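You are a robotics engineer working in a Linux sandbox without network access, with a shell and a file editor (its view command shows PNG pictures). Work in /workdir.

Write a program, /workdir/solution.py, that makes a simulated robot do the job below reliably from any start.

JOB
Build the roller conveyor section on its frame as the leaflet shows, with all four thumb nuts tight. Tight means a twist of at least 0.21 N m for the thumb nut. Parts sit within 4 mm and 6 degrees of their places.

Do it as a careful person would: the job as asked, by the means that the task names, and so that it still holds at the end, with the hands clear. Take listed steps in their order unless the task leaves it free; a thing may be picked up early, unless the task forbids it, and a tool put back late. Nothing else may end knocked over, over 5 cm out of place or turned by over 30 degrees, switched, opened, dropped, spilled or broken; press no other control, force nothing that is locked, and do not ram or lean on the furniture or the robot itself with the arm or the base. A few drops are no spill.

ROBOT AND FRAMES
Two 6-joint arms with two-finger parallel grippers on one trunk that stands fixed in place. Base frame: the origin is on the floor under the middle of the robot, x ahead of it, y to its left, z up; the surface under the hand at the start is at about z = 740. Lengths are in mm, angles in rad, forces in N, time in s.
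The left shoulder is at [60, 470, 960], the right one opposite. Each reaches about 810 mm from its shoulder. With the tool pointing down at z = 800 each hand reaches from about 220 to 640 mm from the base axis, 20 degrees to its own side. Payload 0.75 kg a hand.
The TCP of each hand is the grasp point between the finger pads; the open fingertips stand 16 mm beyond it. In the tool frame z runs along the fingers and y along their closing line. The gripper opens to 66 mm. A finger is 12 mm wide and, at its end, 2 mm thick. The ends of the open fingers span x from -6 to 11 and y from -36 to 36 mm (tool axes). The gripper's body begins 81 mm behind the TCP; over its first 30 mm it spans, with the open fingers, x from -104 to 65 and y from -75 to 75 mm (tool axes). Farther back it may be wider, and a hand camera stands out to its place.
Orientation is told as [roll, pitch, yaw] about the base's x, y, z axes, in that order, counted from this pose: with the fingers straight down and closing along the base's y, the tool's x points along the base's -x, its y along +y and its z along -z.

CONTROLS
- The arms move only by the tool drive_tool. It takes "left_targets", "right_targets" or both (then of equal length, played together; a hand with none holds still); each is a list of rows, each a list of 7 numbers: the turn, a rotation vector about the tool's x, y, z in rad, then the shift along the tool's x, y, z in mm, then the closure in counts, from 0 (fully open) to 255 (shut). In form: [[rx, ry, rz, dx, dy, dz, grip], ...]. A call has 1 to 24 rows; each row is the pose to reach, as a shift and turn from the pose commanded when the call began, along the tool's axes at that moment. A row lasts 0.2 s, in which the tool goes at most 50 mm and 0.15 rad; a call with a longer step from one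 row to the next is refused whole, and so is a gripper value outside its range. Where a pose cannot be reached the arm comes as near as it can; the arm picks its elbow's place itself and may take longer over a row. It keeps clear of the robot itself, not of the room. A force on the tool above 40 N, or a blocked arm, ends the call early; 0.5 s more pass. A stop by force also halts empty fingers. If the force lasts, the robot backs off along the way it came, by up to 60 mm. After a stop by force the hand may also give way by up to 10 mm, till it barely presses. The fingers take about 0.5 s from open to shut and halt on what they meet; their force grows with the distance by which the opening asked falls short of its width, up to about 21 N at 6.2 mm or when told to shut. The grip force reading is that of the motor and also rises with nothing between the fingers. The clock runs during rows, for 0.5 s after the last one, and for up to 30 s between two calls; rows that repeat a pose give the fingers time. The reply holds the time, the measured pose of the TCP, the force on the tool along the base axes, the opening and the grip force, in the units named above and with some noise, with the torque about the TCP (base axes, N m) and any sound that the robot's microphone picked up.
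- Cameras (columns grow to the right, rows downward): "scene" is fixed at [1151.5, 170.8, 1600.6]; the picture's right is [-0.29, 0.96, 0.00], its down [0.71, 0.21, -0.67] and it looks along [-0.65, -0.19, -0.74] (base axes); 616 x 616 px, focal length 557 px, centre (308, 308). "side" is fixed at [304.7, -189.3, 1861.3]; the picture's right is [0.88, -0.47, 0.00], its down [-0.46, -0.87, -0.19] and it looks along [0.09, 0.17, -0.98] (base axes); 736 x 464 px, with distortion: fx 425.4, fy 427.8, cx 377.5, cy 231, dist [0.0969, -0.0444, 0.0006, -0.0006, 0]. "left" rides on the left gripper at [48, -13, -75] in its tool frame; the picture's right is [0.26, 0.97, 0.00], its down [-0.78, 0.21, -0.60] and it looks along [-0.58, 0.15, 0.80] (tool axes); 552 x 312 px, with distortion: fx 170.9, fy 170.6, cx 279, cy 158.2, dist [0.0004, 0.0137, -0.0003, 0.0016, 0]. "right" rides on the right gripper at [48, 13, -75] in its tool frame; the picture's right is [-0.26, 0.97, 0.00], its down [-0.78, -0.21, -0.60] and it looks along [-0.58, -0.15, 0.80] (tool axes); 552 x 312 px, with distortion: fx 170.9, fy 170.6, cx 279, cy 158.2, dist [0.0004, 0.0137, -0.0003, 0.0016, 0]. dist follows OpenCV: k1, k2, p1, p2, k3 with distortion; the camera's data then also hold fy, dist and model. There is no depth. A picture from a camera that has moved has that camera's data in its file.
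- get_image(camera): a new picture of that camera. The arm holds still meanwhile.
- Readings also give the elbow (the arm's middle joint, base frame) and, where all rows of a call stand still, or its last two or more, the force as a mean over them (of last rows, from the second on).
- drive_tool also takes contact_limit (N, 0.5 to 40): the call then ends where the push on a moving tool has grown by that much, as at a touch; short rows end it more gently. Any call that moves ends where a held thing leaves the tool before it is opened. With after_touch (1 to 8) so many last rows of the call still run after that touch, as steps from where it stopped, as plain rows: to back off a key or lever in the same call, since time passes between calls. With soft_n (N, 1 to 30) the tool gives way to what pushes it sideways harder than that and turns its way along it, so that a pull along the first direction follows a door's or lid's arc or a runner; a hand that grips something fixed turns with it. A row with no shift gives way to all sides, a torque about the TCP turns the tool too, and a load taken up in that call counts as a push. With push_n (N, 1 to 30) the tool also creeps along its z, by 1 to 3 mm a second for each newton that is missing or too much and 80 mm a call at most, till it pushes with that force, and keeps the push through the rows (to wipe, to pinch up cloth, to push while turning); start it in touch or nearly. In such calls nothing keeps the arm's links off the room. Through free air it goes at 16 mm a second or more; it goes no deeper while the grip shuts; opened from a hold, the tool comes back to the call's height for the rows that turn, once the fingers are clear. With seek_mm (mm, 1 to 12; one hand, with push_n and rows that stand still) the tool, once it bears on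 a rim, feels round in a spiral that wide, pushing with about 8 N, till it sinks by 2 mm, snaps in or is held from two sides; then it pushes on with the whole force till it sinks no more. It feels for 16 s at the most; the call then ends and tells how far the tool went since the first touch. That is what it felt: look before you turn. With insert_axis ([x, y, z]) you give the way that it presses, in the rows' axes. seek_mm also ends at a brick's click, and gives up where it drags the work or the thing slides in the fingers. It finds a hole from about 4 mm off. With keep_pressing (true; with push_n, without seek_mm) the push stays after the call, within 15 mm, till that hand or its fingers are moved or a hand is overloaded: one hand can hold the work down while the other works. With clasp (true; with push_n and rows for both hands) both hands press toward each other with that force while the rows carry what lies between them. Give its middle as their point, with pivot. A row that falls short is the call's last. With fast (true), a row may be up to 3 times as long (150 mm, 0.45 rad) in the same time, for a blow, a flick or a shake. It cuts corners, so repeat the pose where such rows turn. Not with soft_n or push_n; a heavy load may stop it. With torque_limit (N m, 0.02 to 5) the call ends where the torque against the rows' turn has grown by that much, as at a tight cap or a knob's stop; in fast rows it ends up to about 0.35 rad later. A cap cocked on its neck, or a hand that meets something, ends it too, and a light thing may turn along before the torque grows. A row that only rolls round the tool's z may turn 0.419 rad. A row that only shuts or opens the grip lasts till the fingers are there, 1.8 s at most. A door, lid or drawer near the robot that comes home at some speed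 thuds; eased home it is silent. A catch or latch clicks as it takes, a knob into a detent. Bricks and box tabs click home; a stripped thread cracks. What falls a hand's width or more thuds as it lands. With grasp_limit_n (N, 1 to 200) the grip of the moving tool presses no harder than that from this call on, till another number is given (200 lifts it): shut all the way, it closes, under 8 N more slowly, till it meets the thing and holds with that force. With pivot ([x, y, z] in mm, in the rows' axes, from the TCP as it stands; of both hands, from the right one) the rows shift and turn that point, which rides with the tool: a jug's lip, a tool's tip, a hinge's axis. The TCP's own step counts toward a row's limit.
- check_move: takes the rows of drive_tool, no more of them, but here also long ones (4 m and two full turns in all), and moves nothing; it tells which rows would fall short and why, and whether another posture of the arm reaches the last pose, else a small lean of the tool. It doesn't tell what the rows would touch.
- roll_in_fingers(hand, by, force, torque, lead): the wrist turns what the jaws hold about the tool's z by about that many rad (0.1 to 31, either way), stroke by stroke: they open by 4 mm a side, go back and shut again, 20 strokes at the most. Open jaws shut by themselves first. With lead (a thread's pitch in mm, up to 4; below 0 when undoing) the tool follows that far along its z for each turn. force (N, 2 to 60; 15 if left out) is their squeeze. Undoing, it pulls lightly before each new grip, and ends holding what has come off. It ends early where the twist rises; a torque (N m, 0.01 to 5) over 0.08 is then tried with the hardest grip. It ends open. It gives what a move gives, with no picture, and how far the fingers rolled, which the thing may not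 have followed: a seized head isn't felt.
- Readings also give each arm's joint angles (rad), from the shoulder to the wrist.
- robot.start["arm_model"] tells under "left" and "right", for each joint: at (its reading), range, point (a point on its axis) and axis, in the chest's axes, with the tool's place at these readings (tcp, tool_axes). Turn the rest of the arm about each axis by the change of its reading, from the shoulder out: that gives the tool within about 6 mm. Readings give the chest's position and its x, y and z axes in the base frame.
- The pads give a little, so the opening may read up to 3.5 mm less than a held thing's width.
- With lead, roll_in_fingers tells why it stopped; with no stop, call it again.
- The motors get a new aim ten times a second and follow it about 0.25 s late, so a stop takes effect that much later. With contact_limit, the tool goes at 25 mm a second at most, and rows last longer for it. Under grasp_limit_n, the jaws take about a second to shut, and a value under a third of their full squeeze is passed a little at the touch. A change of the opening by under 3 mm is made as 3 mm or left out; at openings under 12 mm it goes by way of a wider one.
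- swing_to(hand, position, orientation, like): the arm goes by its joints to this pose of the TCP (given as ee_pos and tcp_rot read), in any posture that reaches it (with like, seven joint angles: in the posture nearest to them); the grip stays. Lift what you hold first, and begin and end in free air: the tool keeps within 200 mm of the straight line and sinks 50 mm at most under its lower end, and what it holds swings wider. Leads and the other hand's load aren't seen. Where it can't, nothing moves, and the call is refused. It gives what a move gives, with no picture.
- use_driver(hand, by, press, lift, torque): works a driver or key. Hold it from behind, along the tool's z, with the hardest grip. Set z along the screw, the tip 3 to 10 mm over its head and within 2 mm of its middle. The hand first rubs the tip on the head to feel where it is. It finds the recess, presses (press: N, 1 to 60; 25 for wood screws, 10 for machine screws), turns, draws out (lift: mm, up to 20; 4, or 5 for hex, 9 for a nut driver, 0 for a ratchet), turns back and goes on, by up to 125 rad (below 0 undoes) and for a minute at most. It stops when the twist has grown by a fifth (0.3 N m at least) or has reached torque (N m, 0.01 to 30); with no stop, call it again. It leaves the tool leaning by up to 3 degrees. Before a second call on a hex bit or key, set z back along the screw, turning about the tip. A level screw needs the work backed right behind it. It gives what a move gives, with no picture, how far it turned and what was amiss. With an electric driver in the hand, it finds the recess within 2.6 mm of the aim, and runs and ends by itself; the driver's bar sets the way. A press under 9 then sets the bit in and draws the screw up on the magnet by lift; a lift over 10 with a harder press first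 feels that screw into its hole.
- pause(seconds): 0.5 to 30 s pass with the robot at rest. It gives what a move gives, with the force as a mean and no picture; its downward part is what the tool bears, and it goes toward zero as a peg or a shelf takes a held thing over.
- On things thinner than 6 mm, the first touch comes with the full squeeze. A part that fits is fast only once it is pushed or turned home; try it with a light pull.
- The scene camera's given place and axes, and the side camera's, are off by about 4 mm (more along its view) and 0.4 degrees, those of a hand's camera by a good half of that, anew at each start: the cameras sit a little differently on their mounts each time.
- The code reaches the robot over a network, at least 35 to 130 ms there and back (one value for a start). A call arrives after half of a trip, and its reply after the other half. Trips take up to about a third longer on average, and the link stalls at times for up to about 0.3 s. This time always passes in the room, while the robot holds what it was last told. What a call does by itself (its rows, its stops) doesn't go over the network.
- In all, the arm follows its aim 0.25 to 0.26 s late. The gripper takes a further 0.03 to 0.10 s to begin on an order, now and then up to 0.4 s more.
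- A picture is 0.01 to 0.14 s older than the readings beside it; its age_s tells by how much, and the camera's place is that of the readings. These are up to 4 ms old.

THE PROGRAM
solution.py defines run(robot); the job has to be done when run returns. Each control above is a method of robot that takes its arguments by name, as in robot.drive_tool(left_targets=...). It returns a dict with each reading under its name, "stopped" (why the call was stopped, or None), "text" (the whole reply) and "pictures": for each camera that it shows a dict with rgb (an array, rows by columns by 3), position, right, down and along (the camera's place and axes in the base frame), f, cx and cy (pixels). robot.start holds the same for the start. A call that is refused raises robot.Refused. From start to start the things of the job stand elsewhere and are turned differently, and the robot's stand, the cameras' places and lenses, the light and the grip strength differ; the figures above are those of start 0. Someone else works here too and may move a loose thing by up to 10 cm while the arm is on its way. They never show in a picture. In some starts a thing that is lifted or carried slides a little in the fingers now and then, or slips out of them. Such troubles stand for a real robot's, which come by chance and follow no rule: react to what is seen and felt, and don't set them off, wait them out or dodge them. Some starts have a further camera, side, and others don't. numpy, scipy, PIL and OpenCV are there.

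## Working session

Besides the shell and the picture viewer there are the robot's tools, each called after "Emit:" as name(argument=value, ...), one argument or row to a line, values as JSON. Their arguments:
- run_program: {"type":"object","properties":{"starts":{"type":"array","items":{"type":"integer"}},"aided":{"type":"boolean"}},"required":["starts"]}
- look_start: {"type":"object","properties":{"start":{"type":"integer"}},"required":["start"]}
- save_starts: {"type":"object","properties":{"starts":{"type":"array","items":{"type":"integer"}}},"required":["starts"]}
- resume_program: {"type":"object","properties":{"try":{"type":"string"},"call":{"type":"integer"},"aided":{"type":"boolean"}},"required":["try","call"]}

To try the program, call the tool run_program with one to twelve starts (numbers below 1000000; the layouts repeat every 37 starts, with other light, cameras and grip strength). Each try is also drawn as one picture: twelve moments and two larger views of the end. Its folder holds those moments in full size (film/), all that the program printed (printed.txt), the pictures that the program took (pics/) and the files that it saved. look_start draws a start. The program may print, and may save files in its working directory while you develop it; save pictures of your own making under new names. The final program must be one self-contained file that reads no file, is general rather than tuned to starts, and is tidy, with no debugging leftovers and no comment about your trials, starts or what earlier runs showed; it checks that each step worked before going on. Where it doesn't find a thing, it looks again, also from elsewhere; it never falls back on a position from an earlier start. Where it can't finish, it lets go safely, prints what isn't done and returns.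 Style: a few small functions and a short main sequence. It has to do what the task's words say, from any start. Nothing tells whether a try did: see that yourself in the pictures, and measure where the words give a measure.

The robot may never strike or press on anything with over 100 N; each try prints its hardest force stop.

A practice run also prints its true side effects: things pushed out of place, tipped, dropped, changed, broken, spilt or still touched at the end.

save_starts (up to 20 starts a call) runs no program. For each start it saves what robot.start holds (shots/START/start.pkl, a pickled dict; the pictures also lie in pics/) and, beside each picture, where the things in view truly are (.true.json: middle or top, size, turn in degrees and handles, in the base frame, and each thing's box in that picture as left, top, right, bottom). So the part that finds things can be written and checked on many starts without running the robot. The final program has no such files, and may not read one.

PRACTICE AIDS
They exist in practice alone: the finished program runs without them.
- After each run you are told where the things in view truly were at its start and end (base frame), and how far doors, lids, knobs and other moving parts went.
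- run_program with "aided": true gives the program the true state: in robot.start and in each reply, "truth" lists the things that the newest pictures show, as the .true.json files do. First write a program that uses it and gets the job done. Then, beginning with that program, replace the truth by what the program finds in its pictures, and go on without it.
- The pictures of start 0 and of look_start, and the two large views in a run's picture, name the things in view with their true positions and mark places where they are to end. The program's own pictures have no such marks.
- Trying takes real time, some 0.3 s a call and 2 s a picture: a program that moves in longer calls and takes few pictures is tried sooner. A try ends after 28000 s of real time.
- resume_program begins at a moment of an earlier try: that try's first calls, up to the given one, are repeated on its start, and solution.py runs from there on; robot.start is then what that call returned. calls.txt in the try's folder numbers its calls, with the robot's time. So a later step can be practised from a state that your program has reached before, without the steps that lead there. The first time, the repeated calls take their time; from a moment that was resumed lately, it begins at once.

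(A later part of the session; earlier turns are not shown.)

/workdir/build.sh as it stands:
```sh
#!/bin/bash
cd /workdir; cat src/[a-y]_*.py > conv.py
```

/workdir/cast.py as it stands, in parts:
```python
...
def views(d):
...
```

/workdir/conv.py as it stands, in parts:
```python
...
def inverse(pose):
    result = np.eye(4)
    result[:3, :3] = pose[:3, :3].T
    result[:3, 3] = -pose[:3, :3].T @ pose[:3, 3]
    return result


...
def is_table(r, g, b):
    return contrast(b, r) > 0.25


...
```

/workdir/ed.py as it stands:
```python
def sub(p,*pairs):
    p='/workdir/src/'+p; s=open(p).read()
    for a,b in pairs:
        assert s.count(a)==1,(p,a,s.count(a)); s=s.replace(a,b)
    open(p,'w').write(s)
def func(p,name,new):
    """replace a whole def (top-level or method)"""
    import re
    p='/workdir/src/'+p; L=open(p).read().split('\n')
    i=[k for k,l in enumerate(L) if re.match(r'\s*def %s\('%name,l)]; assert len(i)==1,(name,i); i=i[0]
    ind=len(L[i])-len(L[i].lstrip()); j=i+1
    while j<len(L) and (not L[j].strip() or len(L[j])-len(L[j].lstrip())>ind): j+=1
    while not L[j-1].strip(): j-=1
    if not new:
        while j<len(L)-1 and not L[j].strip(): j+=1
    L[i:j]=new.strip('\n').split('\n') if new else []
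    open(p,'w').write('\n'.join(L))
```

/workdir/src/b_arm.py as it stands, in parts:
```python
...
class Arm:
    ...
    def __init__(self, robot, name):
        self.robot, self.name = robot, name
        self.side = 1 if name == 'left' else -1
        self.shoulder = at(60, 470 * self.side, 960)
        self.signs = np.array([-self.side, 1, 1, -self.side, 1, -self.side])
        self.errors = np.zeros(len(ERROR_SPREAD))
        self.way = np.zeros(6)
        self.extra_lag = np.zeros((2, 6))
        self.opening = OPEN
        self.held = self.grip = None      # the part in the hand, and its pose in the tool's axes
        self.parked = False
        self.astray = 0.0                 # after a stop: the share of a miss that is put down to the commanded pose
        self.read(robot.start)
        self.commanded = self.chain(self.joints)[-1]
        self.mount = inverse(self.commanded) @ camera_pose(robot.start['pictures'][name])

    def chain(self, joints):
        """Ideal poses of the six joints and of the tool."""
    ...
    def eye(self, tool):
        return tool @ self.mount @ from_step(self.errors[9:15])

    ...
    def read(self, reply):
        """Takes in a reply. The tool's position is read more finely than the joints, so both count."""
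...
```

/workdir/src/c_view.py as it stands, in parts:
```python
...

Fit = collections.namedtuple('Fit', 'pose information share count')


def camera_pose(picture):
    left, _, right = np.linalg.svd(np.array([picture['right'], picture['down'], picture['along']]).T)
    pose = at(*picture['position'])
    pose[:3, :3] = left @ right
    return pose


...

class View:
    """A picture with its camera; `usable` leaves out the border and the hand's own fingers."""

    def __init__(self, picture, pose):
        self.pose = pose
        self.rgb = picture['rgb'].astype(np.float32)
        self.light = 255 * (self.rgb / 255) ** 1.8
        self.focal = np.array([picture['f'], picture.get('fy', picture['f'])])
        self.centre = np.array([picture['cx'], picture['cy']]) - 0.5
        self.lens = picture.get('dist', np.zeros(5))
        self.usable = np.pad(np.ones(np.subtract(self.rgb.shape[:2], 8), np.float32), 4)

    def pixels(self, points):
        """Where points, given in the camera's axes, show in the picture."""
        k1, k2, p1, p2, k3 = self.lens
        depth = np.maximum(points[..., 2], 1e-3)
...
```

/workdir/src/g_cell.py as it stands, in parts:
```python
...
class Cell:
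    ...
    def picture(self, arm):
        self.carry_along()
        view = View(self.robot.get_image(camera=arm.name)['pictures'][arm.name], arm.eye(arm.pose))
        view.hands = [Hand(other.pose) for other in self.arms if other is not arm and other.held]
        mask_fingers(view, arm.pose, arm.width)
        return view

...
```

```bash
cd /workdir && cat src/f_calib.py src/h_plan.py; cat hooks.py; cat cast.py; grep -n "View(" *.py | grep -v "^conv\|^rel_\|^solution" | head -30
```

```text
# ---------------------------------------------------------------- what the robot knows of its cell

class Calibration:
    """Finds both arms' errors and the frame's place from all sightings of the frame."""
    FLOOR = np.diag(np.repeat([0.0005, 0.15], 3) ** 2)

    def __init__(self, arms, frame):
        self.arms, self.frame = arms, frame
        self.places = np.array([[*frame.place[:2], yaw_of(frame.pose)]])
        self.spreads = [np.array([60, 60, 0.2])]
        self.first_guess = self.places[0].copy()
        self.sightings = []

    def loosen(self, by):
        """From now on the frame may lie that many mm from where it was."""
        self.places = np.vstack([self.places, [*self.frame.place[:2], yaw_of(self.frame.pose)]])
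        self.spreads.append(by * np.array([1, 1, 1 / 200]))

    def add(self, arm, seen, information):
        root = np.linalg.cholesky(np.linalg.inv(2 * np.linalg.inv(information) + self.FLOOR)).T
        self.sightings.append((arm, arm.joints, seen, root, len(self.places) - 1))
        for _ in range(3):
            self.improve()
        self.frame.pose = flat(*self.places[-1])

    def improve(self):
        size, count = len(ERROR_SPREAD), self.places.size
        links = np.eye(count) - np.eye(count, k=-3)
        prior = np.zeros((2 * size + count,) * 2)
        prior[:-count, :-count] = np.diag(np.tile(1 / ERROR_SPREAD, 2))
        prior[-count:, -count:] = links / np.concatenate(self.spreads)[:, None]
        state = np.r_[self.arms[0].errors, self.arms[1].errors, (self.places - self.first_guess).ravel()]
        slopes, misses = [], []
        for arm, joints, seen, root, epoch in self.sightings:
            frame, (camera, twists) = flat(*self.places[epoch]), arm.camera(joints)
            slope, first = np.zeros((6, len(state))), size * self.arms.index(arm)
            slope[:, first:first + size] = -twists_in(frame, twists).T
            first = 2 * size + 3 * epoch
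            slope[3:5, first:first + 2], slope[2, first + 2] = frame[:2, :2].T, 1
            slopes.append(root @ slope)
            misses.append(root @ step_between(camera @ seen, frame))
        slopes, misses, weights = np.array(slopes), np.array(misses), np.ones(len(misses))
        for _ in range(4):
            rows = np.vstack([prior, *(slopes * weights[:, None, None])])
            step = -np.linalg.solve(rows.T @ rows, rows.T @ np.r_[prior @ state, (misses * weights[:, None]).ravel()])
            weights = (1 + ((misses + slopes @ step) ** 2).sum(1) / 20) ** -0.5
        self.arms[0].errors += step[:size]
        self.arms[1].errors += step[size:2 * size]
        self.places += step[2 * size:].reshape(-1, 3)



# ---------------------------------------------------------------- planning grasps

PAD = at(3.5, 0, 8)       # where the pads bear, in the tool's axes
LEANS = [0, 7, -7, 14, -14, 20, -20, 25, 30, 35, 40, 45, 50]
PLAYS = [16, 12, 9, 7]    # how much wider than a part the fingers may open


def grip_of(part, lean=0, offset=None):
    """A part's pose in the tool's axes. A positive lean lowers the camera's side of the hand."""
    along, up = offset or part.offsets[0]
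    return PAD @ DOWN @ turn(1, np.radians(lean)) @ at(-along, 0, -up - part.pinch)


def clearance(things, floor, arm, tool, opening):
    """How near the hand comes to things, or to a floor, which the fingertips may brush."""
    points = apply(tool, hand_points(opening, arm.side))
    near = [thing for thing in things if thing.distance(tool[None, :3, 3])[0] < 210]
    return min([points[:, 2].min() - floor + 5] + [thing.distance(points).min() for thing in near])


def strain(arm, tools, lift):
    """How awkward poses are for an arm that also has to rise above them; infinite if not safely in reach."""
    low = tools.copy()
    low[:, :2, 3] += (tools - arm.shoulder)[:, :2, 3] / 150
    joints, in_reach = arm.solve_all(np.vstack([at(z=-4) @ low, at(z=lift) @ low]))
    low, high = np.split(joints, 2)
    cost = 23 * (1 + tools[:, 2, 2]) + (low[:, 5] / 2.2) ** 4 + (0.75 / np.minimum(low, high)[:, 2]) ** 3 + (0.4 / low[:, 4]) ** 2
    return np.where(np.all(np.split(in_reach, 2), 0), cost, np.inf)


def best_spin(cell, arm, part, pose, grip):
    """The cost of holding a part at a pose, and the spin of the part that leaves the arm least strain and most room."""
    things, tools = [thing for thing in cell.things if thing is not part], pose @ np.array(part.spins) @ inverse(grip)
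    best, best_spin = np.inf, None
    for cost, index in sorted(zip(strain(arm, tools, part.entry + 14), itertools.count())):
        if cost < best:
            room = clearance(things, pose[2, 3] - part.size[2] / 2, arm, tools[index], part.size[1] + PLAYS[-1])
            cost += max(0, 8 - room) ** 2 / 5
            if room > 0 and cost < best:
                best, best_spin = cost, part.spins[index]
    return best, best_spin


def best_opening(cell, arm, part, tool):
    """The opening that leaves the fingers most room between a part and its neighbours."""
    things = [thing for thing in cell.things if thing is not part]
    return part.size[1] + max(PLAYS, key=lambda play: min(play / 2, 1 + clearance(things, 0, arm, tool, part.size[1] + play)))


def plan_carry(cell, part, start, goal, upright=False):
    """The best way to carry a part from one pose to another: cost, arm and grip."""
    best, leans = (np.inf, None, None), [0] if upright else [lean for lean in LEANS if lean <= part.steepest]
    for lean, offset, arm in itertools.product(leans, part.offsets, cell.arms):
        cost, grip = (offset[0] / 12) ** 2 + offset[1], grip_of(part, lean, offset)
        for pose in (start, goal):
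            if cost < best[0]:
                cost += best_spin(cell, arm, part, pose, grip)[0]
        if cost < best[0]:
            best = cost, arm, grip
    return best
"""dev hooks"""
import conv, pickle, time, numpy as np, cv2, os, sys
from conv import *
np.set_printoptions(precision=2,suppress=True,linewidth=170)
class Spy:
    def __init__(s,robot): s.r=robot; s.start=robot.start; s.Refused=robot.Refused; s.n=0; s.F=[]; s.last=robot.start; s.log=print; s.watch(robot.start.get('truth') or [])
    def hands(s): return [(s.last[h+'_gripper_width'],np.array(s.last[h+'_ee_pos'])) for h in ('left','right')]
    def watch(s,truth):
        s.truth=truth; known=s.__dict__.setdefault('known',{})
        for t in truth:
            c=np.array(t['centre'],float); L=known.setdefault(t['name'],[])
            if not any(np.linalg.norm(c-o)<2.5 for o in L):
                L.append(c)
                if s.n>0 and not (any(w<40 and np.linalg.norm(c-p)<75 for w,p in s.hands()) or 'leaflet' in t['name'] and len(L)==1 or min(w for w,p in s.hands())>30 and max(w for w,p in s.hands())<45): s.log('TRUTH',t['name'],c.round(0),t.get('yaw'),t.get('tilt'))
    def __getattr__(s,k):
        f=getattr(s.r,k)
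        def g(**kw):
            s.__dict__.get("before",int)(); s.n+=1; r=f(**kw); s.last={**s.last,**r}
            if k=='drive_tool':
                for h in('left','right'):
                    if h+'_targets' in kw: s.F.append((r[h+'_joint angles'][3],np.linalg.norm(r[h+'_wrist_force'])))
            if k!='get_image':
                ff=s.__dict__.get('ff') or open('forces.txt','w'); s.ff=ff
                for h in('left','right'):
                    if h+'_targets' in kw or kw.get('hand')==h: print(s.n,k[:5],h[0],len(kw.get(h+'_targets',[])),'p',np.round(r[h+'_ee_pos']),'F',np.round(r[h+'_wrist_force']),'M',np.round(r[h+'_moment'],1),'w',r[h+'_gripper_width'],'q',np.delete(r[h+'_joint angles'],2).round(2),file=ff,flush=True)
            if r.get('truth'): s.watch(r['truth'])
            if r.get('stopped'): s.log('STOP',k,r['stopped'][:90])
            for l in r['text'].split('\n'):
                if 'sound' in l.lower() or 'hear' in l.lower(): s.log('SOUND',l[:150])
            return r
        return g
def overlay(v,things,k=2):
    im=cv2.resize((v.rgb*(.6+.4*v.usable[...,None])+(1-v.usable[...,None])*[0,25,0]).clip(0,255).astype(np.uint8)[:,:,::-1],None,fx=k,fy=k,interpolation=cv2.INTER_CUBIC)
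    for t in things:
        if not hasattr(t,'edges'): continue
        T=inverse(v.pose)@t.pose; E=t.edges_in(v,things)(T)
        if len(E):
            uv,n,ok=v.outline(T,E)
            for u in uv[ok]: cv2.circle(im,tuple(((u+.5)*k*16-8).astype(int)),14,(255,0,255) if isinstance(t,Frame) else (0,255,0),-1,cv2.LINE_AA,4)
    return im
def dump(cell,name):
    r=cell.robot; cell.robot=None
    for a in cell.arms: a.robot=None
    pickle.dump((cell,r.n),open(name,'wb')); cell.robot=r
    for a in cell.arms: a.robot=r
def restore(robot,path):
    cell,n=pickle.load(open(path,'rb')); cell.robot=robot; robot.n=n
    for a in cell.arms: a.robot=robot
    return cell
class Film:
    """keeps an overlay of each picture, drawn just before the next robot call"""
    def __init__(s,robot):
        s.ims=[]; s.v=None; orig=Cell.picture; ff=Cell.fit_frame
        def pic(c,arm):
            s.flush(); s.cell=c; s.v=orig(c,arm); s.n=robot.n; s.seen=None; return s.v
        def fit(c,v,*a):
            r=ff(c,v,*a); s.seen=r; return r
        Cell.picture=pic; Cell.fit_frame=fit; robot.before=s.flush
    def flush(s):
        if s.v is None: return
        c=s.cell; F=Frame(s.v.pose@s.seen[0] if s.seen else c.frame.pose)
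        c.carry_along(); im=overlay(s.v,[F]+c.parts+s.v.hands,1.45); cv2.putText(im,'%d'%s.n+(' %.2f/%d'%s.seen[2:] if s.seen else ''),(5,20),0,.6,(255,255,255),2); s.v=None
        cv2.imwrite('o%04d.jpg'%s.n,im)

def forces(robot):
    F=np.array(robot.F); print('force by elbow',[(lo,round(F[m,1].max())) for lo,hi in zip((0,.5,.6,.7,.8,1,1.5),(.5,.6,.7,.8,1,1.5,4)) if (m:=(F[:,0]>=lo)&(F[:,0]<hi)).any()])
def patch(cell):
    c=cell.calibration; c.sightings=[(a,j,s@at(z=-2),r,e) for a,j,s,r,e in c.sightings]
    for _ in range(3): c.improve()
    cell.frame.pose=flat(*c.places[-1])
def brief(r):
    keep=[l for l in r['text'].split('\n') if not any(k in l for k in ('left_','chest','_elbow','joint angles','tcp_rot','ee_pos'))]
    return ' | '.join(keep)
import sys,glob,json; sys.path.insert(0,'/workdir')
from hooks import *
def views(d):
    cell,n=pickle.load(open(sorted(glob.glob(d+'/s*.pkl'),key=lambda f:int(f.split('/s')[-1][:-4]))[0],'rb'))
    for f in sorted(glob.glob(d+'/pics/*.png')):
        name=f[:-4].split('_')[-1]
        if name not in('left','right') or '/000_' in f: continue
        p=json.load(open(f[:-4]+'.json')); p['rgb']=cv2.imread(f)[:,:,::-1]
        arm=cell.arms[name=='right']; e=arm.errors.copy(); arm.errors[:]=0; j=arm.solve(camera_pose(p)@inverse(arm.mount)); arm.errors[:]=e
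        if j is None: continue
        arm.joints=j; v=View(p,arm.eye(arm.pose)); mask_fingers(v,arm.pose,66)
        yield cell,arm,v,f,p
if __name__=='__main__':
  for d in sorted(sum([glob.glob('/workdir/runs/'+a+'*') for a in sys.argv[1:]],[])):
    R={'left':[],'right':[]}
    for k,(cell,arm,v,f,p) in enumerate(views(d)):
        if k>22: break
        px=v.project(apply(cell.home,Frame.marks(0)[0][0])); ok=v.sees(px)
        if ok.sum()<12: continue
        c=sample(v.rgb,px[None])[0][ok]; t=v.rgb[(v.coloured(is_table)*v.usable)>0]
        m=np.median(c,0); tm=np.median(t,0)
        R[arm.name].append([m[1],m[0]/m[1],m[2]/m[1],tm[1],tm[0]/tm[1],tm[2]/tm[1]])
    print(d[-12:],*['| %3d %.2f %.2f (%2d %.2f %.2f) t %3d %.2f %.2f'%(*np.median(R[n],0)[:3],*np.std(R[n],0)[:3],*np.median(R[n],0)[3:]) for n in R])
cal1.py:9:            h=k['camera']; v=View(r['pictures'][h]); v.dark_mask(); m=lambda e:frame_model(FP,e)
cal2.py:10:                d=old[len(data)]; v=View(r['pictures'][k['camera']]); v.dark_mask(); d['v']=v; d['r']=log[i-1][2]; data.append(d)
cast.py:11:        arm.joints=j; v=View(p,arm.eye(arm.pose)); mask_fingers(v,arm.pose,66)
dt.py:11:        d['v']=v=View(d['p'],d['C']); mask_fingers(v,d['tool'],d['w'])
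fallback.py:980:        view = View(self.robot.get_image(camera=arm.name)['pictures'][arm.name], arm.eye(arm.pose))
```

```bash
cd /workdir && python3 - <<'E'
from ed import *
sub('c_view.py',
('''class View:
    """A picture with its camera; `usable` leaves out the border and the hand's own fingers."""

    def __init__(self, picture, pose):
        self.pose = pose
        self.rgb = picture['rgb'].astype(np.float32)
        self.light = 255 * (self.rgb / 255) ** 1.8
''','''def colour_gains(picture):
    """The factors that take a camera's colour cast away, as the table top in its picture tells them."""
    pixels = picture['rgb'].reshape(-1, 3) + 0.5
    table = pixels[is_table(*pixels.T)]
    return (TABLE_BLUE / np.median(table / table[:, 1:2], 0) if len(table) else np.ones(3)).astype(np.float32)


class View:
    """A picture with its camera; `usable` leaves out the border and the hand's own fingers."""

    def __init__(self, picture, pose, gains):
        self.pose = pose
        self.rgb = np.minimum(picture['rgb'] * gains, 255 * gains.min())
        self.light = 255 * (picture['rgb'].astype(np.float32) / 255) ** 1.8
'''),
('''Fit = collections.namedtuple('Fit', 'pose information share count')
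''','''TABLE_BLUE = np.array([0.41, 1.0, 1.47])      # the table top's red, green and blue, relative to its green
Fit = collections.namedtuple('Fit', 'pose information share count')
'''))
sub('b_arm.py',('''        self.mount = inverse(self.commanded) @ camera_pose(robot.start['pictures'][name])
''','''        self.mount = inverse(self.commanded) @ camera_pose(robot.start['pictures'][name])
        self.gains = colour_gains(robot.start['pictures'][name])
'''))
sub('g_cell.py',("['pictures'][arm.name], arm.eye(arm.pose))","['pictures'][arm.name], arm.eye(arm.pose), arm.gains)"))
E
./build.sh; ls runs/062_start120/pics | head -5
python3 - <<'E'
import re
s=open('/workdir/cast.py').read()
s=s.replace("arm.joints=j; v=View(p,arm.eye(arm.pose))","arm.joints=j; v=View(p,arm.eye(arm.pose),gains(d,name))")
s=s.replace("def views(d):","import functools,os\n@functools.cache\ndef gains(d,name):\n    if os.environ.get('RAW'): return np.ones(3,np.float32)\n    return colour_gains({'rgb':cv2.imread(d+'/pics/000_%s.png'%name)[:,:,::-1]})\ndef views(d):")
open('/workdir/cast.py','w').write(s)
E
(RAW=1 python3 cast.py 062 061 > v/raw.txt &  python3 cast.py 062 061 > v/bal.txt; wait); paste -d'\n' v/raw.txt v/bal.txt
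```

```text
000_left.json
000_left.png
000_right.json
000_right.png
000_scene.json
061_start104 | 217 1.00 0.86 (19 0.00 0.02) t 122 0.38 1.42 | 217 0.98 0.90 (10 0.00 0.01) t 128 0.40 1.46
061_start104 | 217 0.96 0.90 (17 0.01 0.02) t 122 0.37 1.48 | 217 0.94 0.92 (10 0.00 0.01) t 128 0.39 1.49
061_start105 | 183 1.01 0.90 ( 5 0.00 0.00) t  92 0.38 1.59 | 156 1.04 0.88 ( 8 0.00 0.01) t  81 0.40 1.56
061_start105 | 183 0.99 0.84 ( 5 0.00 0.00) t  92 0.37 1.48 | 156 0.97 0.84 ( 8 0.00 0.01) t  81 0.37 1.48
061_start106 | 223 0.98 0.89 ( 6 0.01 0.01) t 115 0.38 1.50 | 176 1.02 0.83 ( 9 0.01 0.01) t  95 0.41 1.43
061_start106 | 223 0.97 0.88 ( 6 0.01 0.01) t 115 0.37 1.49 | 176 0.97 0.86 ( 9 0.01 0.01) t  95 0.39 1.48
061_start107 | 180 1.01 0.88 ( 5 0.00 0.01) t  94 0.41 1.52 | 179 1.00 0.87 ( 6 0.00 0.00) t 100 0.39 1.50
061_start107 | 180 0.95 0.86 ( 5 0.00 0.01) t  94 0.38 1.50 | 179 0.93 0.85 ( 6 0.00 0.00) t 100 0.37 1.48
061_start108 | 181 0.96 0.90 ( 8 0.00 0.00) t  90 0.36 1.56 | 195 1.00 0.86 ( 6 0.01 0.00) t 107 0.40 1.48
061_start108 | 181 0.97 0.86 ( 8 0.00 0.00) t  90 0.36 1.49 | 195 0.94 0.86 ( 6 0.01 0.00) t 107 0.38 1.49
061_start109 | 217 1.01 0.91 (10 0.00 0.00) t 119 0.40 1.49 | 187 1.04 0.88 ( 9 0.00 0.00) t 109 0.42 1.45
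061_start109 | 217 0.93 0.90 (10 0.00 0.00) t 119 0.37 1.49 | 187 0.95 0.89 ( 9 0.00 0.00) t 108 0.39 1.47
061_start110 | 254 1.00 0.99 ( 0 0.00 0.02) t 146 0.42 1.50 | 208 1.00 0.91 ( 9 0.00 0.01) t 123 0.40 1.49
061_start110 | 224 1.00 1.00 ( 0 0.00 0.00) t 146 0.37 1.51 | 208 0.91 0.92 ( 9 0.00 0.01) t 123 0.37 1.49
061_start111 | 231 0.99 0.90 (10 0.00 0.01) t 129 0.38 1.47 | 222 1.00 0.89 (10 0.00 0.01) t 128 0.40 1.45
061_start111 | 231 0.97 0.90 (10 0.00 0.01) t 129 0.38 1.47 | 222 0.96 0.91 (10 0.00 0.01) t 128 0.38 1.47
061_start112 | 177 1.03 0.89 ( 6 0.00 0.00) t  91 0.38 1.54 | 171 1.03 0.88 ( 6 0.01 0.01) t  91 0.40 1.52
061_start112 | 177 0.99 0.86 ( 6 0.00 0.00) t  91 0.37 1.49 | 171 0.96 0.87 ( 6 0.01 0.01) t  91 0.37 1.49
061_start113 | 245 1.02 0.87 ( 9 0.01 0.01) t 141 0.41 1.42 | 213 1.02 0.87 (10 0.01 0.01) t 123 0.41 1.42
061_start113 | 232 0.98 0.97 ( 2 0.02 0.03) t 141 0.37 1.49 | 213 0.93 0.91 (10 0.01 0.02) t 123 0.37 1.48
061_start114 | 170 1.05 0.86 ( 5 0.00 0.00) t  84 0.40 1.54 | 169 1.08 0.86 ( 5 0.01 0.00) t  87 0.42 1.53
061_start114 | 170 0.98 0.83 ( 5 0.00 0.00) t  84 0.37 1.48 | 169 0.96 0.83 ( 5 0.01 0.00) t  87 0.37 1.48
061_start115 | 195 1.00 0.91 ( 4 0.00 0.00) t 105 0.37 1.54 | 214 0.98 0.91 ( 8 0.01 0.01) t 121 0.38 1.51
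061_start115 | 195 0.98 0.88 ( 4 0.00 0.00) t 105 0.37 1.49 | 214 0.96 0.89 ( 8 0.01 0.01) t 121 0.37 1.48
062_start116 | 176 1.04 0.83 ( 9 0.00 0.01) t  95 0.39 1.46 | 189 1.05 0.84 ( 9 0.00 0.01) t  95 0.41 1.47
062_start116 | 176 1.01 0.84 ( 9 0.00 0.01) t  95 0.38 1.49 | 189 0.97 0.85 ( 9 0.00 0.01) t  95 0.38 1.49
062_start117 | 165 1.03 0.86 ( 5 0.00 0.00) t  86 0.38 1.48 | 175 0.98 0.90 ( 8 0.00 0.00) t  94 0.38 1.53
062_start117 | 165 1.02 0.86 ( 5 0.00 0.00) t  86 0.37 1.47 | 175 1.00 0.86 ( 8 0.00 0.00) t  94 0.37 1.48
062_start118 | 191 1.03 0.88 ( 9 0.00 0.00) t  96 0.40 1.51 | 158 1.05 0.85 ( 6 0.00 0.00) t  89 0.42 1.47
062_start118 | 191 0.96 0.88 ( 9 0.00 0.00) t  96 0.38 1.50 | 158 0.96 0.86 ( 6 0.00 0.00) t  89 0.38 1.49
062_start119 | 190 1.09 0.86 ( 8 0.00 0.00) t  95 0.42 1.46 | 179 1.06 0.85 ( 6 0.00 0.01) t  99 0.43 1.45
062_start119 | 190 0.95 0.87 ( 8 0.00 0.00) t  94 0.37 1.48 | 179 0.96 0.87 ( 6 0.00 0.01) t  99 0.39 1.48
062_start120 | 202 1.22 0.78 (12 0.03 0.00) t 108 0.49 1.33 | 217 1.05 0.86 (10 0.01 0.01) t 117 0.43 1.44
062_start120 | 197 0.97 0.90 ( 4 0.02 0.04) t 107 0.38 1.48 | 217 0.93 0.88 ( 7 0.02 0.02) t 117 0.38 1.48
062_start121 | 209 1.02 0.85 (10 0.00 0.00) t 110 0.40 1.41 | 213 1.02 0.85 (11 0.01 0.01) t 121 0.41 1.42
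062_start121 | 209 0.96 0.89 (10 0.00 0.00) t 110 0.38 1.48 | 213 0.93 0.90 ( 7 0.02 0.02) t 121 0.37 1.49
062_start122 | 205 1.02 0.90 ( 9 0.00 0.00) t 101 0.41 1.55 | 165 1.03 0.88 ( 9 0.00 0.01) t  93 0.41 1.52
062_start122 | 205 0.93 0.86 ( 9 0.00 0.00) t 101 0.37 1.49 | 165 0.95 0.86 ( 9 0.00 0.01) t  93 0.38 1.48
062_start123 | 208 1.03 0.89 (14 0.00 0.01) t 122 0.39 1.46 | 209 1.03 0.89 (14 0.01 0.01) t 121 0.41 1.47
062_start123 | 208 0.96 0.91 (14 0.00 0.01) t 122 0.37 1.49 | 209 0.95 0.89 (13 0.01 0.01) t 121 0.38 1.47
062_start124 | 191 1.03 0.88 (10 0.00 0.00) t  98 0.41 1.49 | 168 1.00 0.88 ( 6 0.01 0.01) t  90 0.39 1.52
062_start124 | 191 0.97 0.88 (10 0.00 0.00) t  97 0.38 1.49 | 168 0.97 0.87 ( 6 0.01 0.01) t  90 0.37 1.50
062_start125 | 213 0.99 0.91 ( 9 0.00 0.00) t 114 0.37 1.53 | 188 0.97 0.93 ( 8 0.00 0.00) t 108 0.37 1.54
062_start125 | 213 0.97 0.90 ( 9 0.00 0.00) t 114 0.37 1.51 | 188 0.99 0.89 ( 8 0.00 0.00) t 108 0.38 1.48
062_start126 | 199 0.95 0.95 (10 0.00 0.00) t 112 0.35 1.57 | 204 0.99 0.93 (10 0.00 0.00) t 116 0.39 1.53
062_start126 | 199 1.03 0.89 (10 0.00 0.00) t 112 0.38 1.47 | 204 0.98 0.90 (10 0.00 0.00) t 116 0.38 1.49
062_start127 | 210 1.04 0.89 (10 0.00 0.00) t 111 0.42 1.47 | 209 1.06 0.87 ( 8 0.01 0.01) t 121 0.43 1.43
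062_start127 | 210 0.93 0.90 (10 0.00 0.00) t 111 0.37 1.49 | 209 0.92 0.91 ( 8 0.01 0.01) t 121 0.38 1.48
```

```bash
cd /workdir && (RAW=1 python3 cast.py 054 > v/raw2.txt &  RAW=1 python3 cast.py 058 > v/raw3.txt; wait); python3 - <<'E'
import sys; sys.path.insert(0,'/workdir')
from hooks import *
import re
X=[];Y=[]
for f in ('raw','raw2','raw3'):
  for l in open('v/%s.txt'%f):
    d=l.split()[0]; parts=l.split('|')[1:]
    import glob
    D=glob.glob('runs/*'+d)[0]
    for name,p in zip(('left','right'),parts):
        w=re.findall(r'[\d.]+',p); 
        if len(w)<9: continue
        px=cv2.imread(D+'/pics/000_%s.png'%name)[:,:,::-1].reshape(-1,3)+.5
        t=px[is_table(*px.T)]; m=np.median(t/t[:,1:2],0)
        X.append([m[0],m[2],np.median(t[:,1])]); Y.append([float(w[1]),float(w[2]),float(w[0])])
X=np.array(X);Y=np.array(Y); ok=Y[:,2]<235
print(len(X),np.median(X,0),X.std(0),np.median(Y,0),Y.std(0))
for k in (0,1):
    x=np.log(X[ok,k]);y=np.log(Y[ok,k]); a=np.polyfit(x,y,1); print(k,a,y.std(),(y-np.polyval(a,x)).std(),(y-x).std(), abs(y-np.polyval(a,x)).max())
E
```

```text
Traceback (most recent call last):
  File "/workdir/cast.py", line 21, in <module>
    for k,(cell,arm,v,f,p) in enumerate(views(d)):
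                              ~~~~~~~~~^^^^^^^^^^
  File "/workdir/cast.py", line 9, in views
    cell,n=pickle.load(open(sorted(glob.glob(d+'/s*.pkl'),key=lambda f:int(f.split('/s')[-1][:-4]))[0],'rb'))
                            ~~~~~~~~~~~~~~~~~~~~~~~~~~~~~~~~~~~~~~~~~~~~~~~~~~~~~~~~~~~~~~~~~~~~~~~^^^
IndexError: list index out of range
Traceback (most recent call last):
  File "<stdin>", line 9, in <module>
IndexError: list index out of range
```

```bash
cd /workdir && python3 - <<'E'
import sys; sys.path.insert(0,'/workdir')
from hooks import *
import re,glob
X=[];Y=[]
for f in ('raw','raw3'):
  for l in open('v/%s.txt'%f):
    d=l.split()[0].strip('/'); parts=l.split('|')[1:]
    D='runs/'+d
    for name,p in zip(('left','right'),parts):
        w=re.findall(r'[\d.]+',p); 
        if len(w)<9: continue
        px=cv2.imread(D+'/pics/000_%s.png'%name)[:,:,::-1].reshape(-1,3)+.5
        t=px[is_table(*px.T)]; m=np.median(t/t[:,1:2],0)
        X.append([m[0],m[2],np.median(t[:,1])]); Y.append([float(w[1]),float(w[2]),float(w[0])])
X=np.array(X);Y=np.array(Y); ok=Y[:,2]<235
np.set_printoptions(precision=3)
print(len(X),np.median(X,0),X.std(0),np.median(Y,0),Y.std(0))
for k in (0,1):
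    x=np.log(X[ok,k]);y=np.log(Y[ok,k]); a=np.polyfit(x,y,1); print(k,a,y.std(),(y-np.polyval(a,x)).std(),(y-x).std(), abs(y-np.polyval(a,x)).max())
E
```

```text
72 [  0.438   1.467 107.5  ] [ 0.021  0.046 16.058] [  1.02   0.88 195.  ] [ 0.037  0.029 20.516]
0 [0.643 0.555] 0.03503575682627836 0.01805769127657332 0.02456851557832971 0.053983156896878215
1 [ 0.657 -0.385] 0.030377102320857465 0.02248050785424956 0.024872650303541462 0.04538140045209349
```

```bash
cd /workdir && python3 - <<'E'
from ed import *
sub('c_view.py',
("np.array([0.41, 1.0, 1.47])","np.array([0.44, 1.0, 1.47])"))
func('c_view.py','colour_gains','''def colour_gains(picture):
    """The factors that take a camera's colour cast off greys. The dark table top shows that cast more strongly than they do."""
    pixels = picture['rgb'].reshape(-1, 3) + 0.5
    table = pixels[is_table(*pixels.T)]
    cast = np.median(table / table[:, 1:2], 0) / TABLE_BLUE if len(table) else np.ones(3)
    return (cast ** -0.7).astype(np.float32)
''')
E
./build.sh; python3 cast.py 062_start12; grep -n "tighten" runs/062_start12[23]/log.txt runs/061_start105/log.txt | cut -c1-600
```

```text
062_start120 | 202 1.07 0.85 (12 0.03 0.01) t 107 0.43 1.43 | 217 1.02 0.87 (10 0.01 0.01) t 117 0.42 1.47
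062_start121 | 209 1.03 0.88 (10 0.00 0.00) t 110 0.40 1.46 | 213 1.01 0.88 (10 0.01 0.01) t 121 0.40 1.47
062_start122 | 205 1.00 0.87 ( 9 0.00 0.00) t 101 0.40 1.51 | 165 1.02 0.86 ( 9 0.00 0.01) t  93 0.41 1.49
062_start123 | 208 1.03 0.91 (14 0.00 0.01) t 122 0.39 1.48 | 209 1.02 0.89 (14 0.01 0.01) t 121 0.40 1.47
062_start124 | 191 1.04 0.88 (10 0.00 0.00) t  98 0.41 1.49 | 168 1.03 0.87 ( 6 0.01 0.01) t  90 0.39 1.50
062_start125 | 213 1.03 0.90 ( 9 0.00 0.00) t 114 0.38 1.51 | 188 1.03 0.90 ( 8 0.00 0.00) t 108 0.39 1.50
062_start126 | 199 1.06 0.91 (10 0.00 0.00) t 112 0.39 1.50 | 204 1.03 0.91 (10 0.00 0.00) t 116 0.40 1.50
062_start127 | 210 1.01 0.90 (10 0.00 0.00) t 111 0.40 1.49 | 209 1.00 0.90 ( 8 0.01 0.01) t 121 0.41 1.47
runs/062_start122/log.txt:133:587 tighten 0.00 0.00 0.10 0.14 0.10 0.11 0.07 0.17 0.25 0.30 0.31 0.33 0.41 | 0.00 1.78 28.30
runs/062_start122/log.txt:155:667 tighten 0.00 0.03 0.00 0.03 0.06 0.10 0.13 0.22 0.29 0.28 0.33 0.31 0.33 | 0.03 1.85 28.30
runs/062_start122/log.txt:178:744 tighten 0.00 0.07 0.11 0.10 0.11 0.09 0.07 0.09 0.17 0.30 0.37 0.35 | 0.01 1.80 28.10
runs/062_start122/log.txt:223:930 tighten 0.00 0.42 0.25 0.24 0.33 0.34 0.33 | 0.00 1.19 27.90
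runs/062_start123/log.txt:142:603 tighten 0.00 0.06 0.00 0.11 0.09 0.10 0.10 0.17 0.22 0.19 0.26 0.31 0.33 0.10 0.25 0.27 0.28 0.06 0.15 -0.02 0.04 0.08 0.14 0.18 0.13 0.18 0.17 0.11 0.16 0.11 0.22 0.15 0.12 0.09 0.13 0.11 0.15 0.16 0.08 0.13 0.16 0.22 0.27 0.42 0.34 | -0.00 0.21 28.50
runs/062_start123/log.txt:182:746 tighten 0.00 0.30 0.32 0.31 0.28 0.21 0.23 0.33 | 0.00 -0.86 27.90
runs/062_start123/log.txt:222:882 tighten 0.00 -0.01 -0.01 0.07 0.01 0.02 0.13 0.22 0.27 0.21 0.15 -0.00 0.27 0.27 0.24 0.24 0.23 0.17 0.11 0.31 0.12 0.06 0.37 0.30 0.43 | 0.04 -2.45 28.50
runs/062_start123/log.txt:251:972 tighten 0.00 0.02 -0.01 0.08 0.01 0.04 0.17 0.21 0.27 0.29 0.30 0.29 0.29 0.27 | 0.01 1.92 28.50
runs/061_start105/log.txt:176:702 tighten 0.00 0.05 0.05 -0.01 0.07 0.10 0.14 0.22 0.28 0.27 0.31 0.32 0.30 0.31 | 0.02 1.86 28.60
runs/061_start105/log.txt:198:800 tighten 0.00 -0.00 0.01 0.02 -0.01 0.09 0.12 0.17 0.25 0.18 0.14 0.22 0.28 0.19 0.21 -0.01 0.25 0.25 0.26 0.28 0.27 0.25 0.10 0.23 0.27 0.27 | 0.04 -2.01 28.00
runs/061_start105/log.txt:220:882 tighten 0.00 -0.03 -0.01 -0.00 0.05 0.03 0.06 0.04 0.18 0.18 0.32 0.30 0.34 0.31 0.17 0.21 0.22 0.26 | 0.06 2.50 27.80
runs/061_start105/log.txt:246:983 tighten 0.00 0.01 0.04 0.04 0.05 0.02 -0.01 -0.01 -0.03 -0.06 -0.05 -0.08 0.01 -0.04 -0.04 -0.01 0.01 -0.00 0.01 0.03 0.02 0.08 0.03 0.11 0.27 0.29 0.34 0.37 0.40 | 0.07 -0.44 28.50
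```

```bash
cd /workdir && cat runs/05[89]_*/log.txt runs/06[012]_*/log.txt | grep " tighten " | cut -d' ' -f3- | awk '{print NF-4": "$0}' | sort -n | awk 'NR%4==0' | cut -c1-330
```

```text
10: 0.00 -0.03 0.04 -0.05 -0.02 0.03 0.16 0.24 0.38 0.47 | 0.07 1.76 28.80
10: 0.00 0.01 -0.01 -0.02 -0.05 0.01 0.17 0.32 0.35 0.36 | 0.06 1.78 28.40
10: 0.00 0.02 -0.03 0.01 -0.00 0.05 0.15 0.31 0.33 0.41 | 0.03 1.77 28.00
11: 0.00 -0.01 -0.01 0.04 0.01 0.10 0.21 0.32 0.25 0.45 0.41 | 0.00 1.74 28.70
11: 0.00 -0.02 0.00 0.05 0.01 0.04 0.15 0.24 0.31 0.34 0.38 | -0.00 1.80 28.00
11: 0.00 -0.06 -0.03 0.03 -0.04 0.03 0.25 0.19 0.28 0.43 0.42 | 0.06 1.79 28.00
11: 0.00 0.02 -0.00 0.01 0.02 0.13 0.14 0.30 0.33 0.38 0.35 | 0.02 1.75 28.80
11: 0.00 0.02 0.04 0.01 -0.00 0.12 0.13 0.29 0.33 0.32 0.37 | 0.01 1.74 28.10
11: 0.00 0.03 0.02 0.05 0.05 0.07 0.10 0.23 0.30 0.39 0.40 | 0.02 1.76 28.10
11: 0.00 0.03 0.06 -0.02 0.00 0.11 0.08 0.28 0.33 0.38 0.39 | 0.01 1.77 28.00
11: 0.00 0.04 0.12 -0.04 -0.01 0.10 0.08 0.18 0.34 0.44 0.32 | 0.02 1.80 28.30
11: 0.00 0.07 0.03 0.08 0.04 0.06 0.10 0.29 0.30 0.35 0.38 | 0.03 1.72 28.10
11: 0.00 0.09 0.08 0.06 0.08 0.03 0.20 0.20 0.24 0.37 0.43 | 0.00 1.69 27.90
12: 0.00 -0.01 0.02 0.03 0.03 0.10 0.18 0.29 0.28 0.35 0.36 0.41 | 0.03 1.76 27.90
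12: 0.00 0.02 0.06 -0.00 0.10 0.07 0.22 0.26 0.22 0.33 0.37 0.40 | 0.00 1.73 28.30
12: 0.00 0.03 0.08 0.08 0.01 0.10 0.16 0.20 0.28 0.33 0.34 0.39 | 0.03 1.75 28.10
12: 0.00 0.05 0.03 0.01 0.06 0.09 0.17 0.21 0.26 0.33 0.34 0.34 | 0.03 1.76 28.10
12: 0.00 0.05 0.08 -0.02 0.02 0.06 0.10 0.22 0.29 0.29 0.36 0.37 | 0.01 1.82 28.10
12: 0.00 0.07 0.01 0.04 0.04 0.10 0.16 0.22 0.28 0.32 0.40 0.38 | 0.03 1.76 28.20
12: 0.00 0.07 0.06 0.04 0.01 0.06 0.09 0.23 0.26 0.29 0.41 0.37 | 0.00 1.82 28.50
12: 0.00 0.07 0.09 0.03 0.05 0.07 0.01 0.19 0.29 0.31 0.39 0.48 | 0.04 1.82 28.00
12: 0.00 0.12 0.10 0.07 0.06 0.11 0.12 0.14 0.23 0.24 0.40 0.42 | 0.01 1.73 28.10
13: 0.00 0.00 0.05 -0.05 -0.06 0.09 0.17 0.26 0.30 0.28 0.37 0.33 0.48 | 0.06 1.78 28.10
13: 0.00 0.03 0.03 0.04 0.04 0.05 0.10 0.24 0.22 0.32 0.32 0.34 0.41 | 0.00 1.90 28.00
13: 0.00 0.05 0.03 0.01 0.01 0.02 0.13 0.26 0.25 0.25 0.32 0.32 0.38 | 0.03 1.91 28.10
13: 0.00 0.07 0.03 0.02 0.04 0.10 0.12 0.16 0.23 0.30 0.30 0.37 0.41 | 0.02 1.86 28.30
14: 0.00 -0.03 0.06 -0.02 0.10 -0.01 0.08 0.12 0.23 0.35 0.28 0.33 0.32 0.41 | 0.03 2.03 28.20
14: 0.00 0.02 0.05 0.03 0.02 0.04 0.10 0.19 0.26 0.28 0.29 0.31 0.38 0.40 | 0.07 1.96 28.20
14: 0.00 0.08 0.11 0.09 0.10 0.08 0.14 0.15 0.28 0.27 0.31 0.29 0.42 0.44 | 0.01 1.80 28.00
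15: 0.00 0.03 -0.02 0.03 -0.03 0.10 0.16 0.28 0.29 0.27 0.23 0.12 0.37 0.34 0.41 | 0.05 2.01 27.90
15: 0.00 0.05 0.01 0.06 0.10 0.05 0.08 0.19 0.33 0.34 0.33 0.11 0.23 0.39 0.42 | 0.04 2.07 28.10
16: 0.00 0.05 0.00 0.05 0.01 0.07 0.15 0.20 0.29 0.31 0.34 0.22 0.18 0.20 0.39 0.45 | 0.03 2.11 28.30
25: 0.00 -0.01 -0.01 0.07 0.01 0.02 0.13 0.22 0.27 0.21 0.15 -0.00 0.27 0.27 0.24 0.24 0.23 0.17 0.11 0.31 0.12 0.06 0.37 0.30 0.43 | 0.04 -2.45 28.50
45: 0.00 0.06 0.00 0.11 0.09 0.10 0.10 0.17 0.22 0.19 0.26 0.31 0.33 0.10 0.25 0.27 0.28 0.06 0.15 -0.02 0.04 0.08 0.14 0.18 0.13 0.18 0.17 0.11 0.16 0.11 0.22 0.15 0.12 0.09 0.13 0.11 0.15 0.16 0.08 0.13 0.16 0.22 0.27 0.42 0.34 | -0.00 0.21 28.50
```

```bash
cd /workdir && python3 - <<'E'
import glob,re,numpy as np
R=[]
for f in glob.glob('runs/05[89]_*/log.txt')+glob.glob('runs/06[012]_*/log.txt'):
    for l in open(f):
        w=l.split()
        if len(w)>1 and w[1]=='stroke':
            v=[float(x) for x in re.findall(r'-?\d+\.\d*',l)]; R.append(v+[int(f.split('start')[1].split('/')[0]),int(w[0])])
R=np.array(R); d=np.hypot(R[:,3],R[:,4]); print(len(R),np.percentile(d,[50,90,99,100]),np.percentile(R[:,2],[0,1,10,50]))
np.set_printoptions(suppress=True,linewidth=150)
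print(R[np.argsort(-d)[:8]]); print(R[np.argsort(R[:,2])[:5]])
E
awk '$1>=565 && $1<=604' runs/062_start123/forces.txt | cut -c1-150
```

```text
816 [0.53851648 1.56204994 3.18502883 4.04598566] [27.9 27.9 28.1 28.5]
[[  0.2    0.03  28.1   -3.1   -2.6    1.   122.   655.  ]
 [  0.2    0.01  27.9   -1.3    3.5    1.5  117.   697.  ]
 [  0.2    0.05  28.2   -1.6    3.3   -0.5   94.   721.  ]
 [  0.2    0.05  28.1   -3.2   -1.6    1.1  112.   786.  ]
 [  0.2    0.05  28.2   -2.9    1.9   -1.2  115.   902.  ]
 [  0.2    0.07  28.1   -1.3    3.1    1.7  122.   733.  ]
 [  0.2    0.02  28.6   -3.1   -1.2    2.    92.   711.  ]
 [  0.2    0.09  28.    -2.5   -2.     1.   108.   570.  ]]
[[  0.84   0.05  27.9   -0.2    0.2    3.1  111.   596.  ]
 [  4.18  -0.    27.9   -0.1    0.4    6.8  111.   580.  ]
 [  0.2    0.08  27.9   -1.2   -1.2    2.7  111.   528.  ]
 [  3.06  -0.02  27.9   -0.3    0.4    3.6  111.   513.  ]
 [  3.06   0.02  27.9    0.5   -0.5    3.8   98.   752.  ]]
565 drive r 1 p [ 294. -158.  823.] F [-0.  2. -0.] M [-0.3  0.2  0.3] w 28.8 q [ 0.94  0.38  1.9  -0.02  0.89  1.84]
566 drive r 1 p [ 294. -158.  823.] F [-3. -2. -1.] M [-0.1  0.   0.3] w 28.8 q [ 0.94  0.38  1.9  -0.02  0.89  1.88]
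567 drive r 1 p [ 294. -157.  823.] F [-2.  0. -0.] M [0.2 0.1 0.1] w 28.5 q [ 0.94  0.38  1.9  -0.02  0.88  1.93]
568 drive r 1 p [ 294. -155.  823.] F [-1.  3. -2.] M [-0.2  0.4  0.2] w 27.9 q [ 0.94  0.38  1.9  -0.02  0.88  2.06]
569 drive r 1 p [ 294. -154.  823.] F [ 1.  7. -0.] M [-0.3  0.3  0.3] w 27.9 q [ 0.94  0.38  1.9  -0.02  0.88  2.11]
570 drive r 1 p [ 293. -154.  823.] F [2. 7. 0.] M [-0.2  0.4  0.3] w 27.9 q [ 0.94  0.38  1.9  -0.02  0.88  2.15]
571 drive r 1 p [ 294. -153.  824.] F [-3.  4.  0.] M [0.2 0.  0.1] w 27.6 q [ 0.94  0.38  1.89 -0.02  0.88  2.19]
572 drive r 1 p [ 294. -152.  824.] F [ 2.  7. -1.] M [-0.2  0.3  0.1] w 26.0 q [ 0.94  0.38  1.89 -0.02  0.88  2.36]
573 drive r 2 p [ 294. -151.  824.] F [3. 4. 0.] M [-0.2  0.2  0. ] w 25.7 q [ 0.94  0.38  1.89 -0.02  0.88  2.37]
574 drive r 3 p [ 294. -151.  824.] F [ 1.  2. -1.] M [-0.1  0.   0. ] w 41.9 q [ 0.94  0.38  1.89 -0.02  0.88  2.37]
575 drive r 13 p [ 294. -153.  824.] F [-1. -4. -2.] M [ 0.1 -0.1 -0. ] w 42.2 q [ 0.94  0.38  1.89 -0.02  0.88 -2.78]
576 drive r 2 p [ 296. -154.  823.] F [-4. -6.  0.] M [ 0.2 -0.1  0. ] w 41.9 q [ 0.94  0.39  1.88 -0.03  0.89 -2.78]
577 drive r 3 p [ 299. -157.  823.] F [ 1. -2. -1.] M [-0.1 -0.2 -0. ] w 28.5 q [ 0.93  0.39  1.88 -0.04  0.9  -2.78]
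578 drive r 1 p [ 299. -157.  823.] F [ 3.  0. -0.] M [-0.1  0.3 -0. ] w 28.5 q [ 0.94  0.39  1.88 -0.04  0.9  -2.67]
579 drive r 1 p [ 298. -155.  823.] F [ 2.  0. -3.] M [-0.2  0.1  0. ] w 28.5 q [ 0.94  0.39  1.88 -0.03  0.89 -2.48]
580 drive r 1 p [ 298. -154.  823.] F [ 3.  2. -8.] M [-0.3  0.2  0.1] w 28.2 q [ 0.94  0.39  1.88 -0.03  0.89 -2.3 ]
581 drive r 1 p [ 297. -153.  823.] F [ 3.  3. -8.] M [-0.3  0.2  0.1] w 28.2 q [ 0.94  0.39  1.88 -0.03  0.88 -2.15]
582 drive r 1 p [ 297. -152.  823.] F [ 3.  4. -9.] M [-0.3  0.2  0.2] w 28.2 q [ 0.94  0.39  1.88 -0.03  0.88 -2.04]
583 drive r 1 p [ 297. -152.  823.] F [  2.   3. -10.] M [-0.   0.1  0.1] w 28.2 q [ 0.94  0.39  1.88 -0.03  0.88 -1.93]
584 drive r 1 p [ 297. -151.  823.] F [ 5.  9. -7.] M [-0.4  0.2  0.2] w 28.2 q [ 0.94  0.39  1.88 -0.03  0.88 -1.82]
585 drive r 1 p [ 298. -150.  823.] F [ 6.  6. -7.] M [-0.2  0.1  0.2] w 28.2 q [ 0.94  0.39  1.88 -0.04  0.88 -1.72]
586 drive r 1 p [ 298. -150.  824.] F [  3.   4. -11.] M [ 0.2 -0.1  0.1] w 28.2 q [ 0.94  0.39  1.88 -0.03  0.88 -1.62]
587 drive r 1 p [ 298. -149.  824.] F [  4.   7. -10.] M [0.1 0.1 0.2] w 28.2 q [ 0.94  0.39  1.88 -0.03  0.88 -1.48]
588 drive r 1 p [ 298. -149.  824.] F [ 6.  8. -8.] M [-0.   0.1  0.1] w 28.2 q [ 0.94  0.39  1.88 -0.03  0.88 -1.38]
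589 drive r 1 p [ 299. -149.  824.] F [ 7.  9. -7.] M [-0.2  0.1  0.2] w 28.2 q [ 0.94  0.39  1.87 -0.03  0.88 -1.25]
590 drive r 1 p [ 299. -149.  824.] F [ 7.  8. -7.] M [0.  0.1 0.2] w 28.2 q [ 0.94  0.39  1.87 -0.03  0.87 -1.17]
591 drive r 1 p [ 300. -149.  824.] F [ 7.  9. -8.] M [0.2 0.1 0.1] w 28.2 q [ 0.94  0.39  1.87 -0.03  0.87 -1.06]
592 drive r 1 p [ 300. -149.  825.] F [ 7.  6. -7.] M [ 0.3 -0.1  0.1] w 28.2 q [ 0.94  0.39  1.87 -0.03  0.88 -0.93]
593 drive r 1 p [ 301. -149.  825.] F [ 9.  9. -8.] M [0.  0.1 0.1] w 28.2 q [ 0.94  0.39  1.87 -0.03  0.88 -0.79]
594 drive r 1 p [ 302. -149.  825.] F [ 9.  9. -8.] M [0.  0.1 0.1] w 28.2 q [ 0.94  0.39  1.87 -0.04  0.88 -0.66]
595 drive r 1 p [ 303. -149.  825.] F [10. 11. -6.] M [-0.1  0.   0.1] w 28.2 q [ 0.94  0.39  1.87 -0.04  0.87 -0.54]
596 drive r 1 p [ 303. -150.  825.] F [12. 13. -5.] M [-0.3  0.   0.2] w 28.2 q [ 0.94  0.39  1.87 -0.04  0.87 -0.42]
597 drive r 1 p [ 304. -150.  825.] F [12. 10. -6.] M [-0.1  0.1  0.1] w 28.2 q [ 0.93  0.39  1.87 -0.04  0.87 -0.31]
598 drive r 1 p [ 305. -151.  825.] F [12. 10. -5.] M [0.1 0.  0.1] w 28.2 q [ 0.93  0.39  1.87 -0.04  0.87 -0.16]
599 drive r 1 p [ 306. -151.  826.] F [14.  9. -4.] M [ 0.1 -0.   0.2] w 28.2 q [ 0.93  0.39  1.87 -0.04  0.87 -0.04]
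600 drive r 1 p [ 306. -152.  825.] F [13.  9. -4.] M [ 0.2 -0.1  0.2] w 28.2 q [ 0.93  0.39  1.87 -0.04  0.87  0.07]
601 drive r 1 p [ 306. -152.  825.] F [13.  7. -3.] M [ 0.4 -0.2  0.3] w 28.2 q [ 0.93  0.39  1.87 -0.05  0.87  0.14]
602 drive r 1 p [ 306. -152.  825.] F [15. 12. -2.] M [-0.2  0.   0.4] w 28.5 q [ 0.93  0.39  1.87 -0.04  0.87  0.16]
603 drive r 1 p [ 306. -152.  825.] F [11.  4. -4.] M [ 0.4 -0.2  0.4] w 28.5 q [ 0.93  0.39  1.87 -0.05  0.87  0.21]
604 drive r 2 p [ 306. -152.  825.] F [ 2.  1. -4.] M [-0.2  0.  -0. ] w 28.5 q [ 0.93  0.39  1.87 -0.05  0.87  0.21]
```

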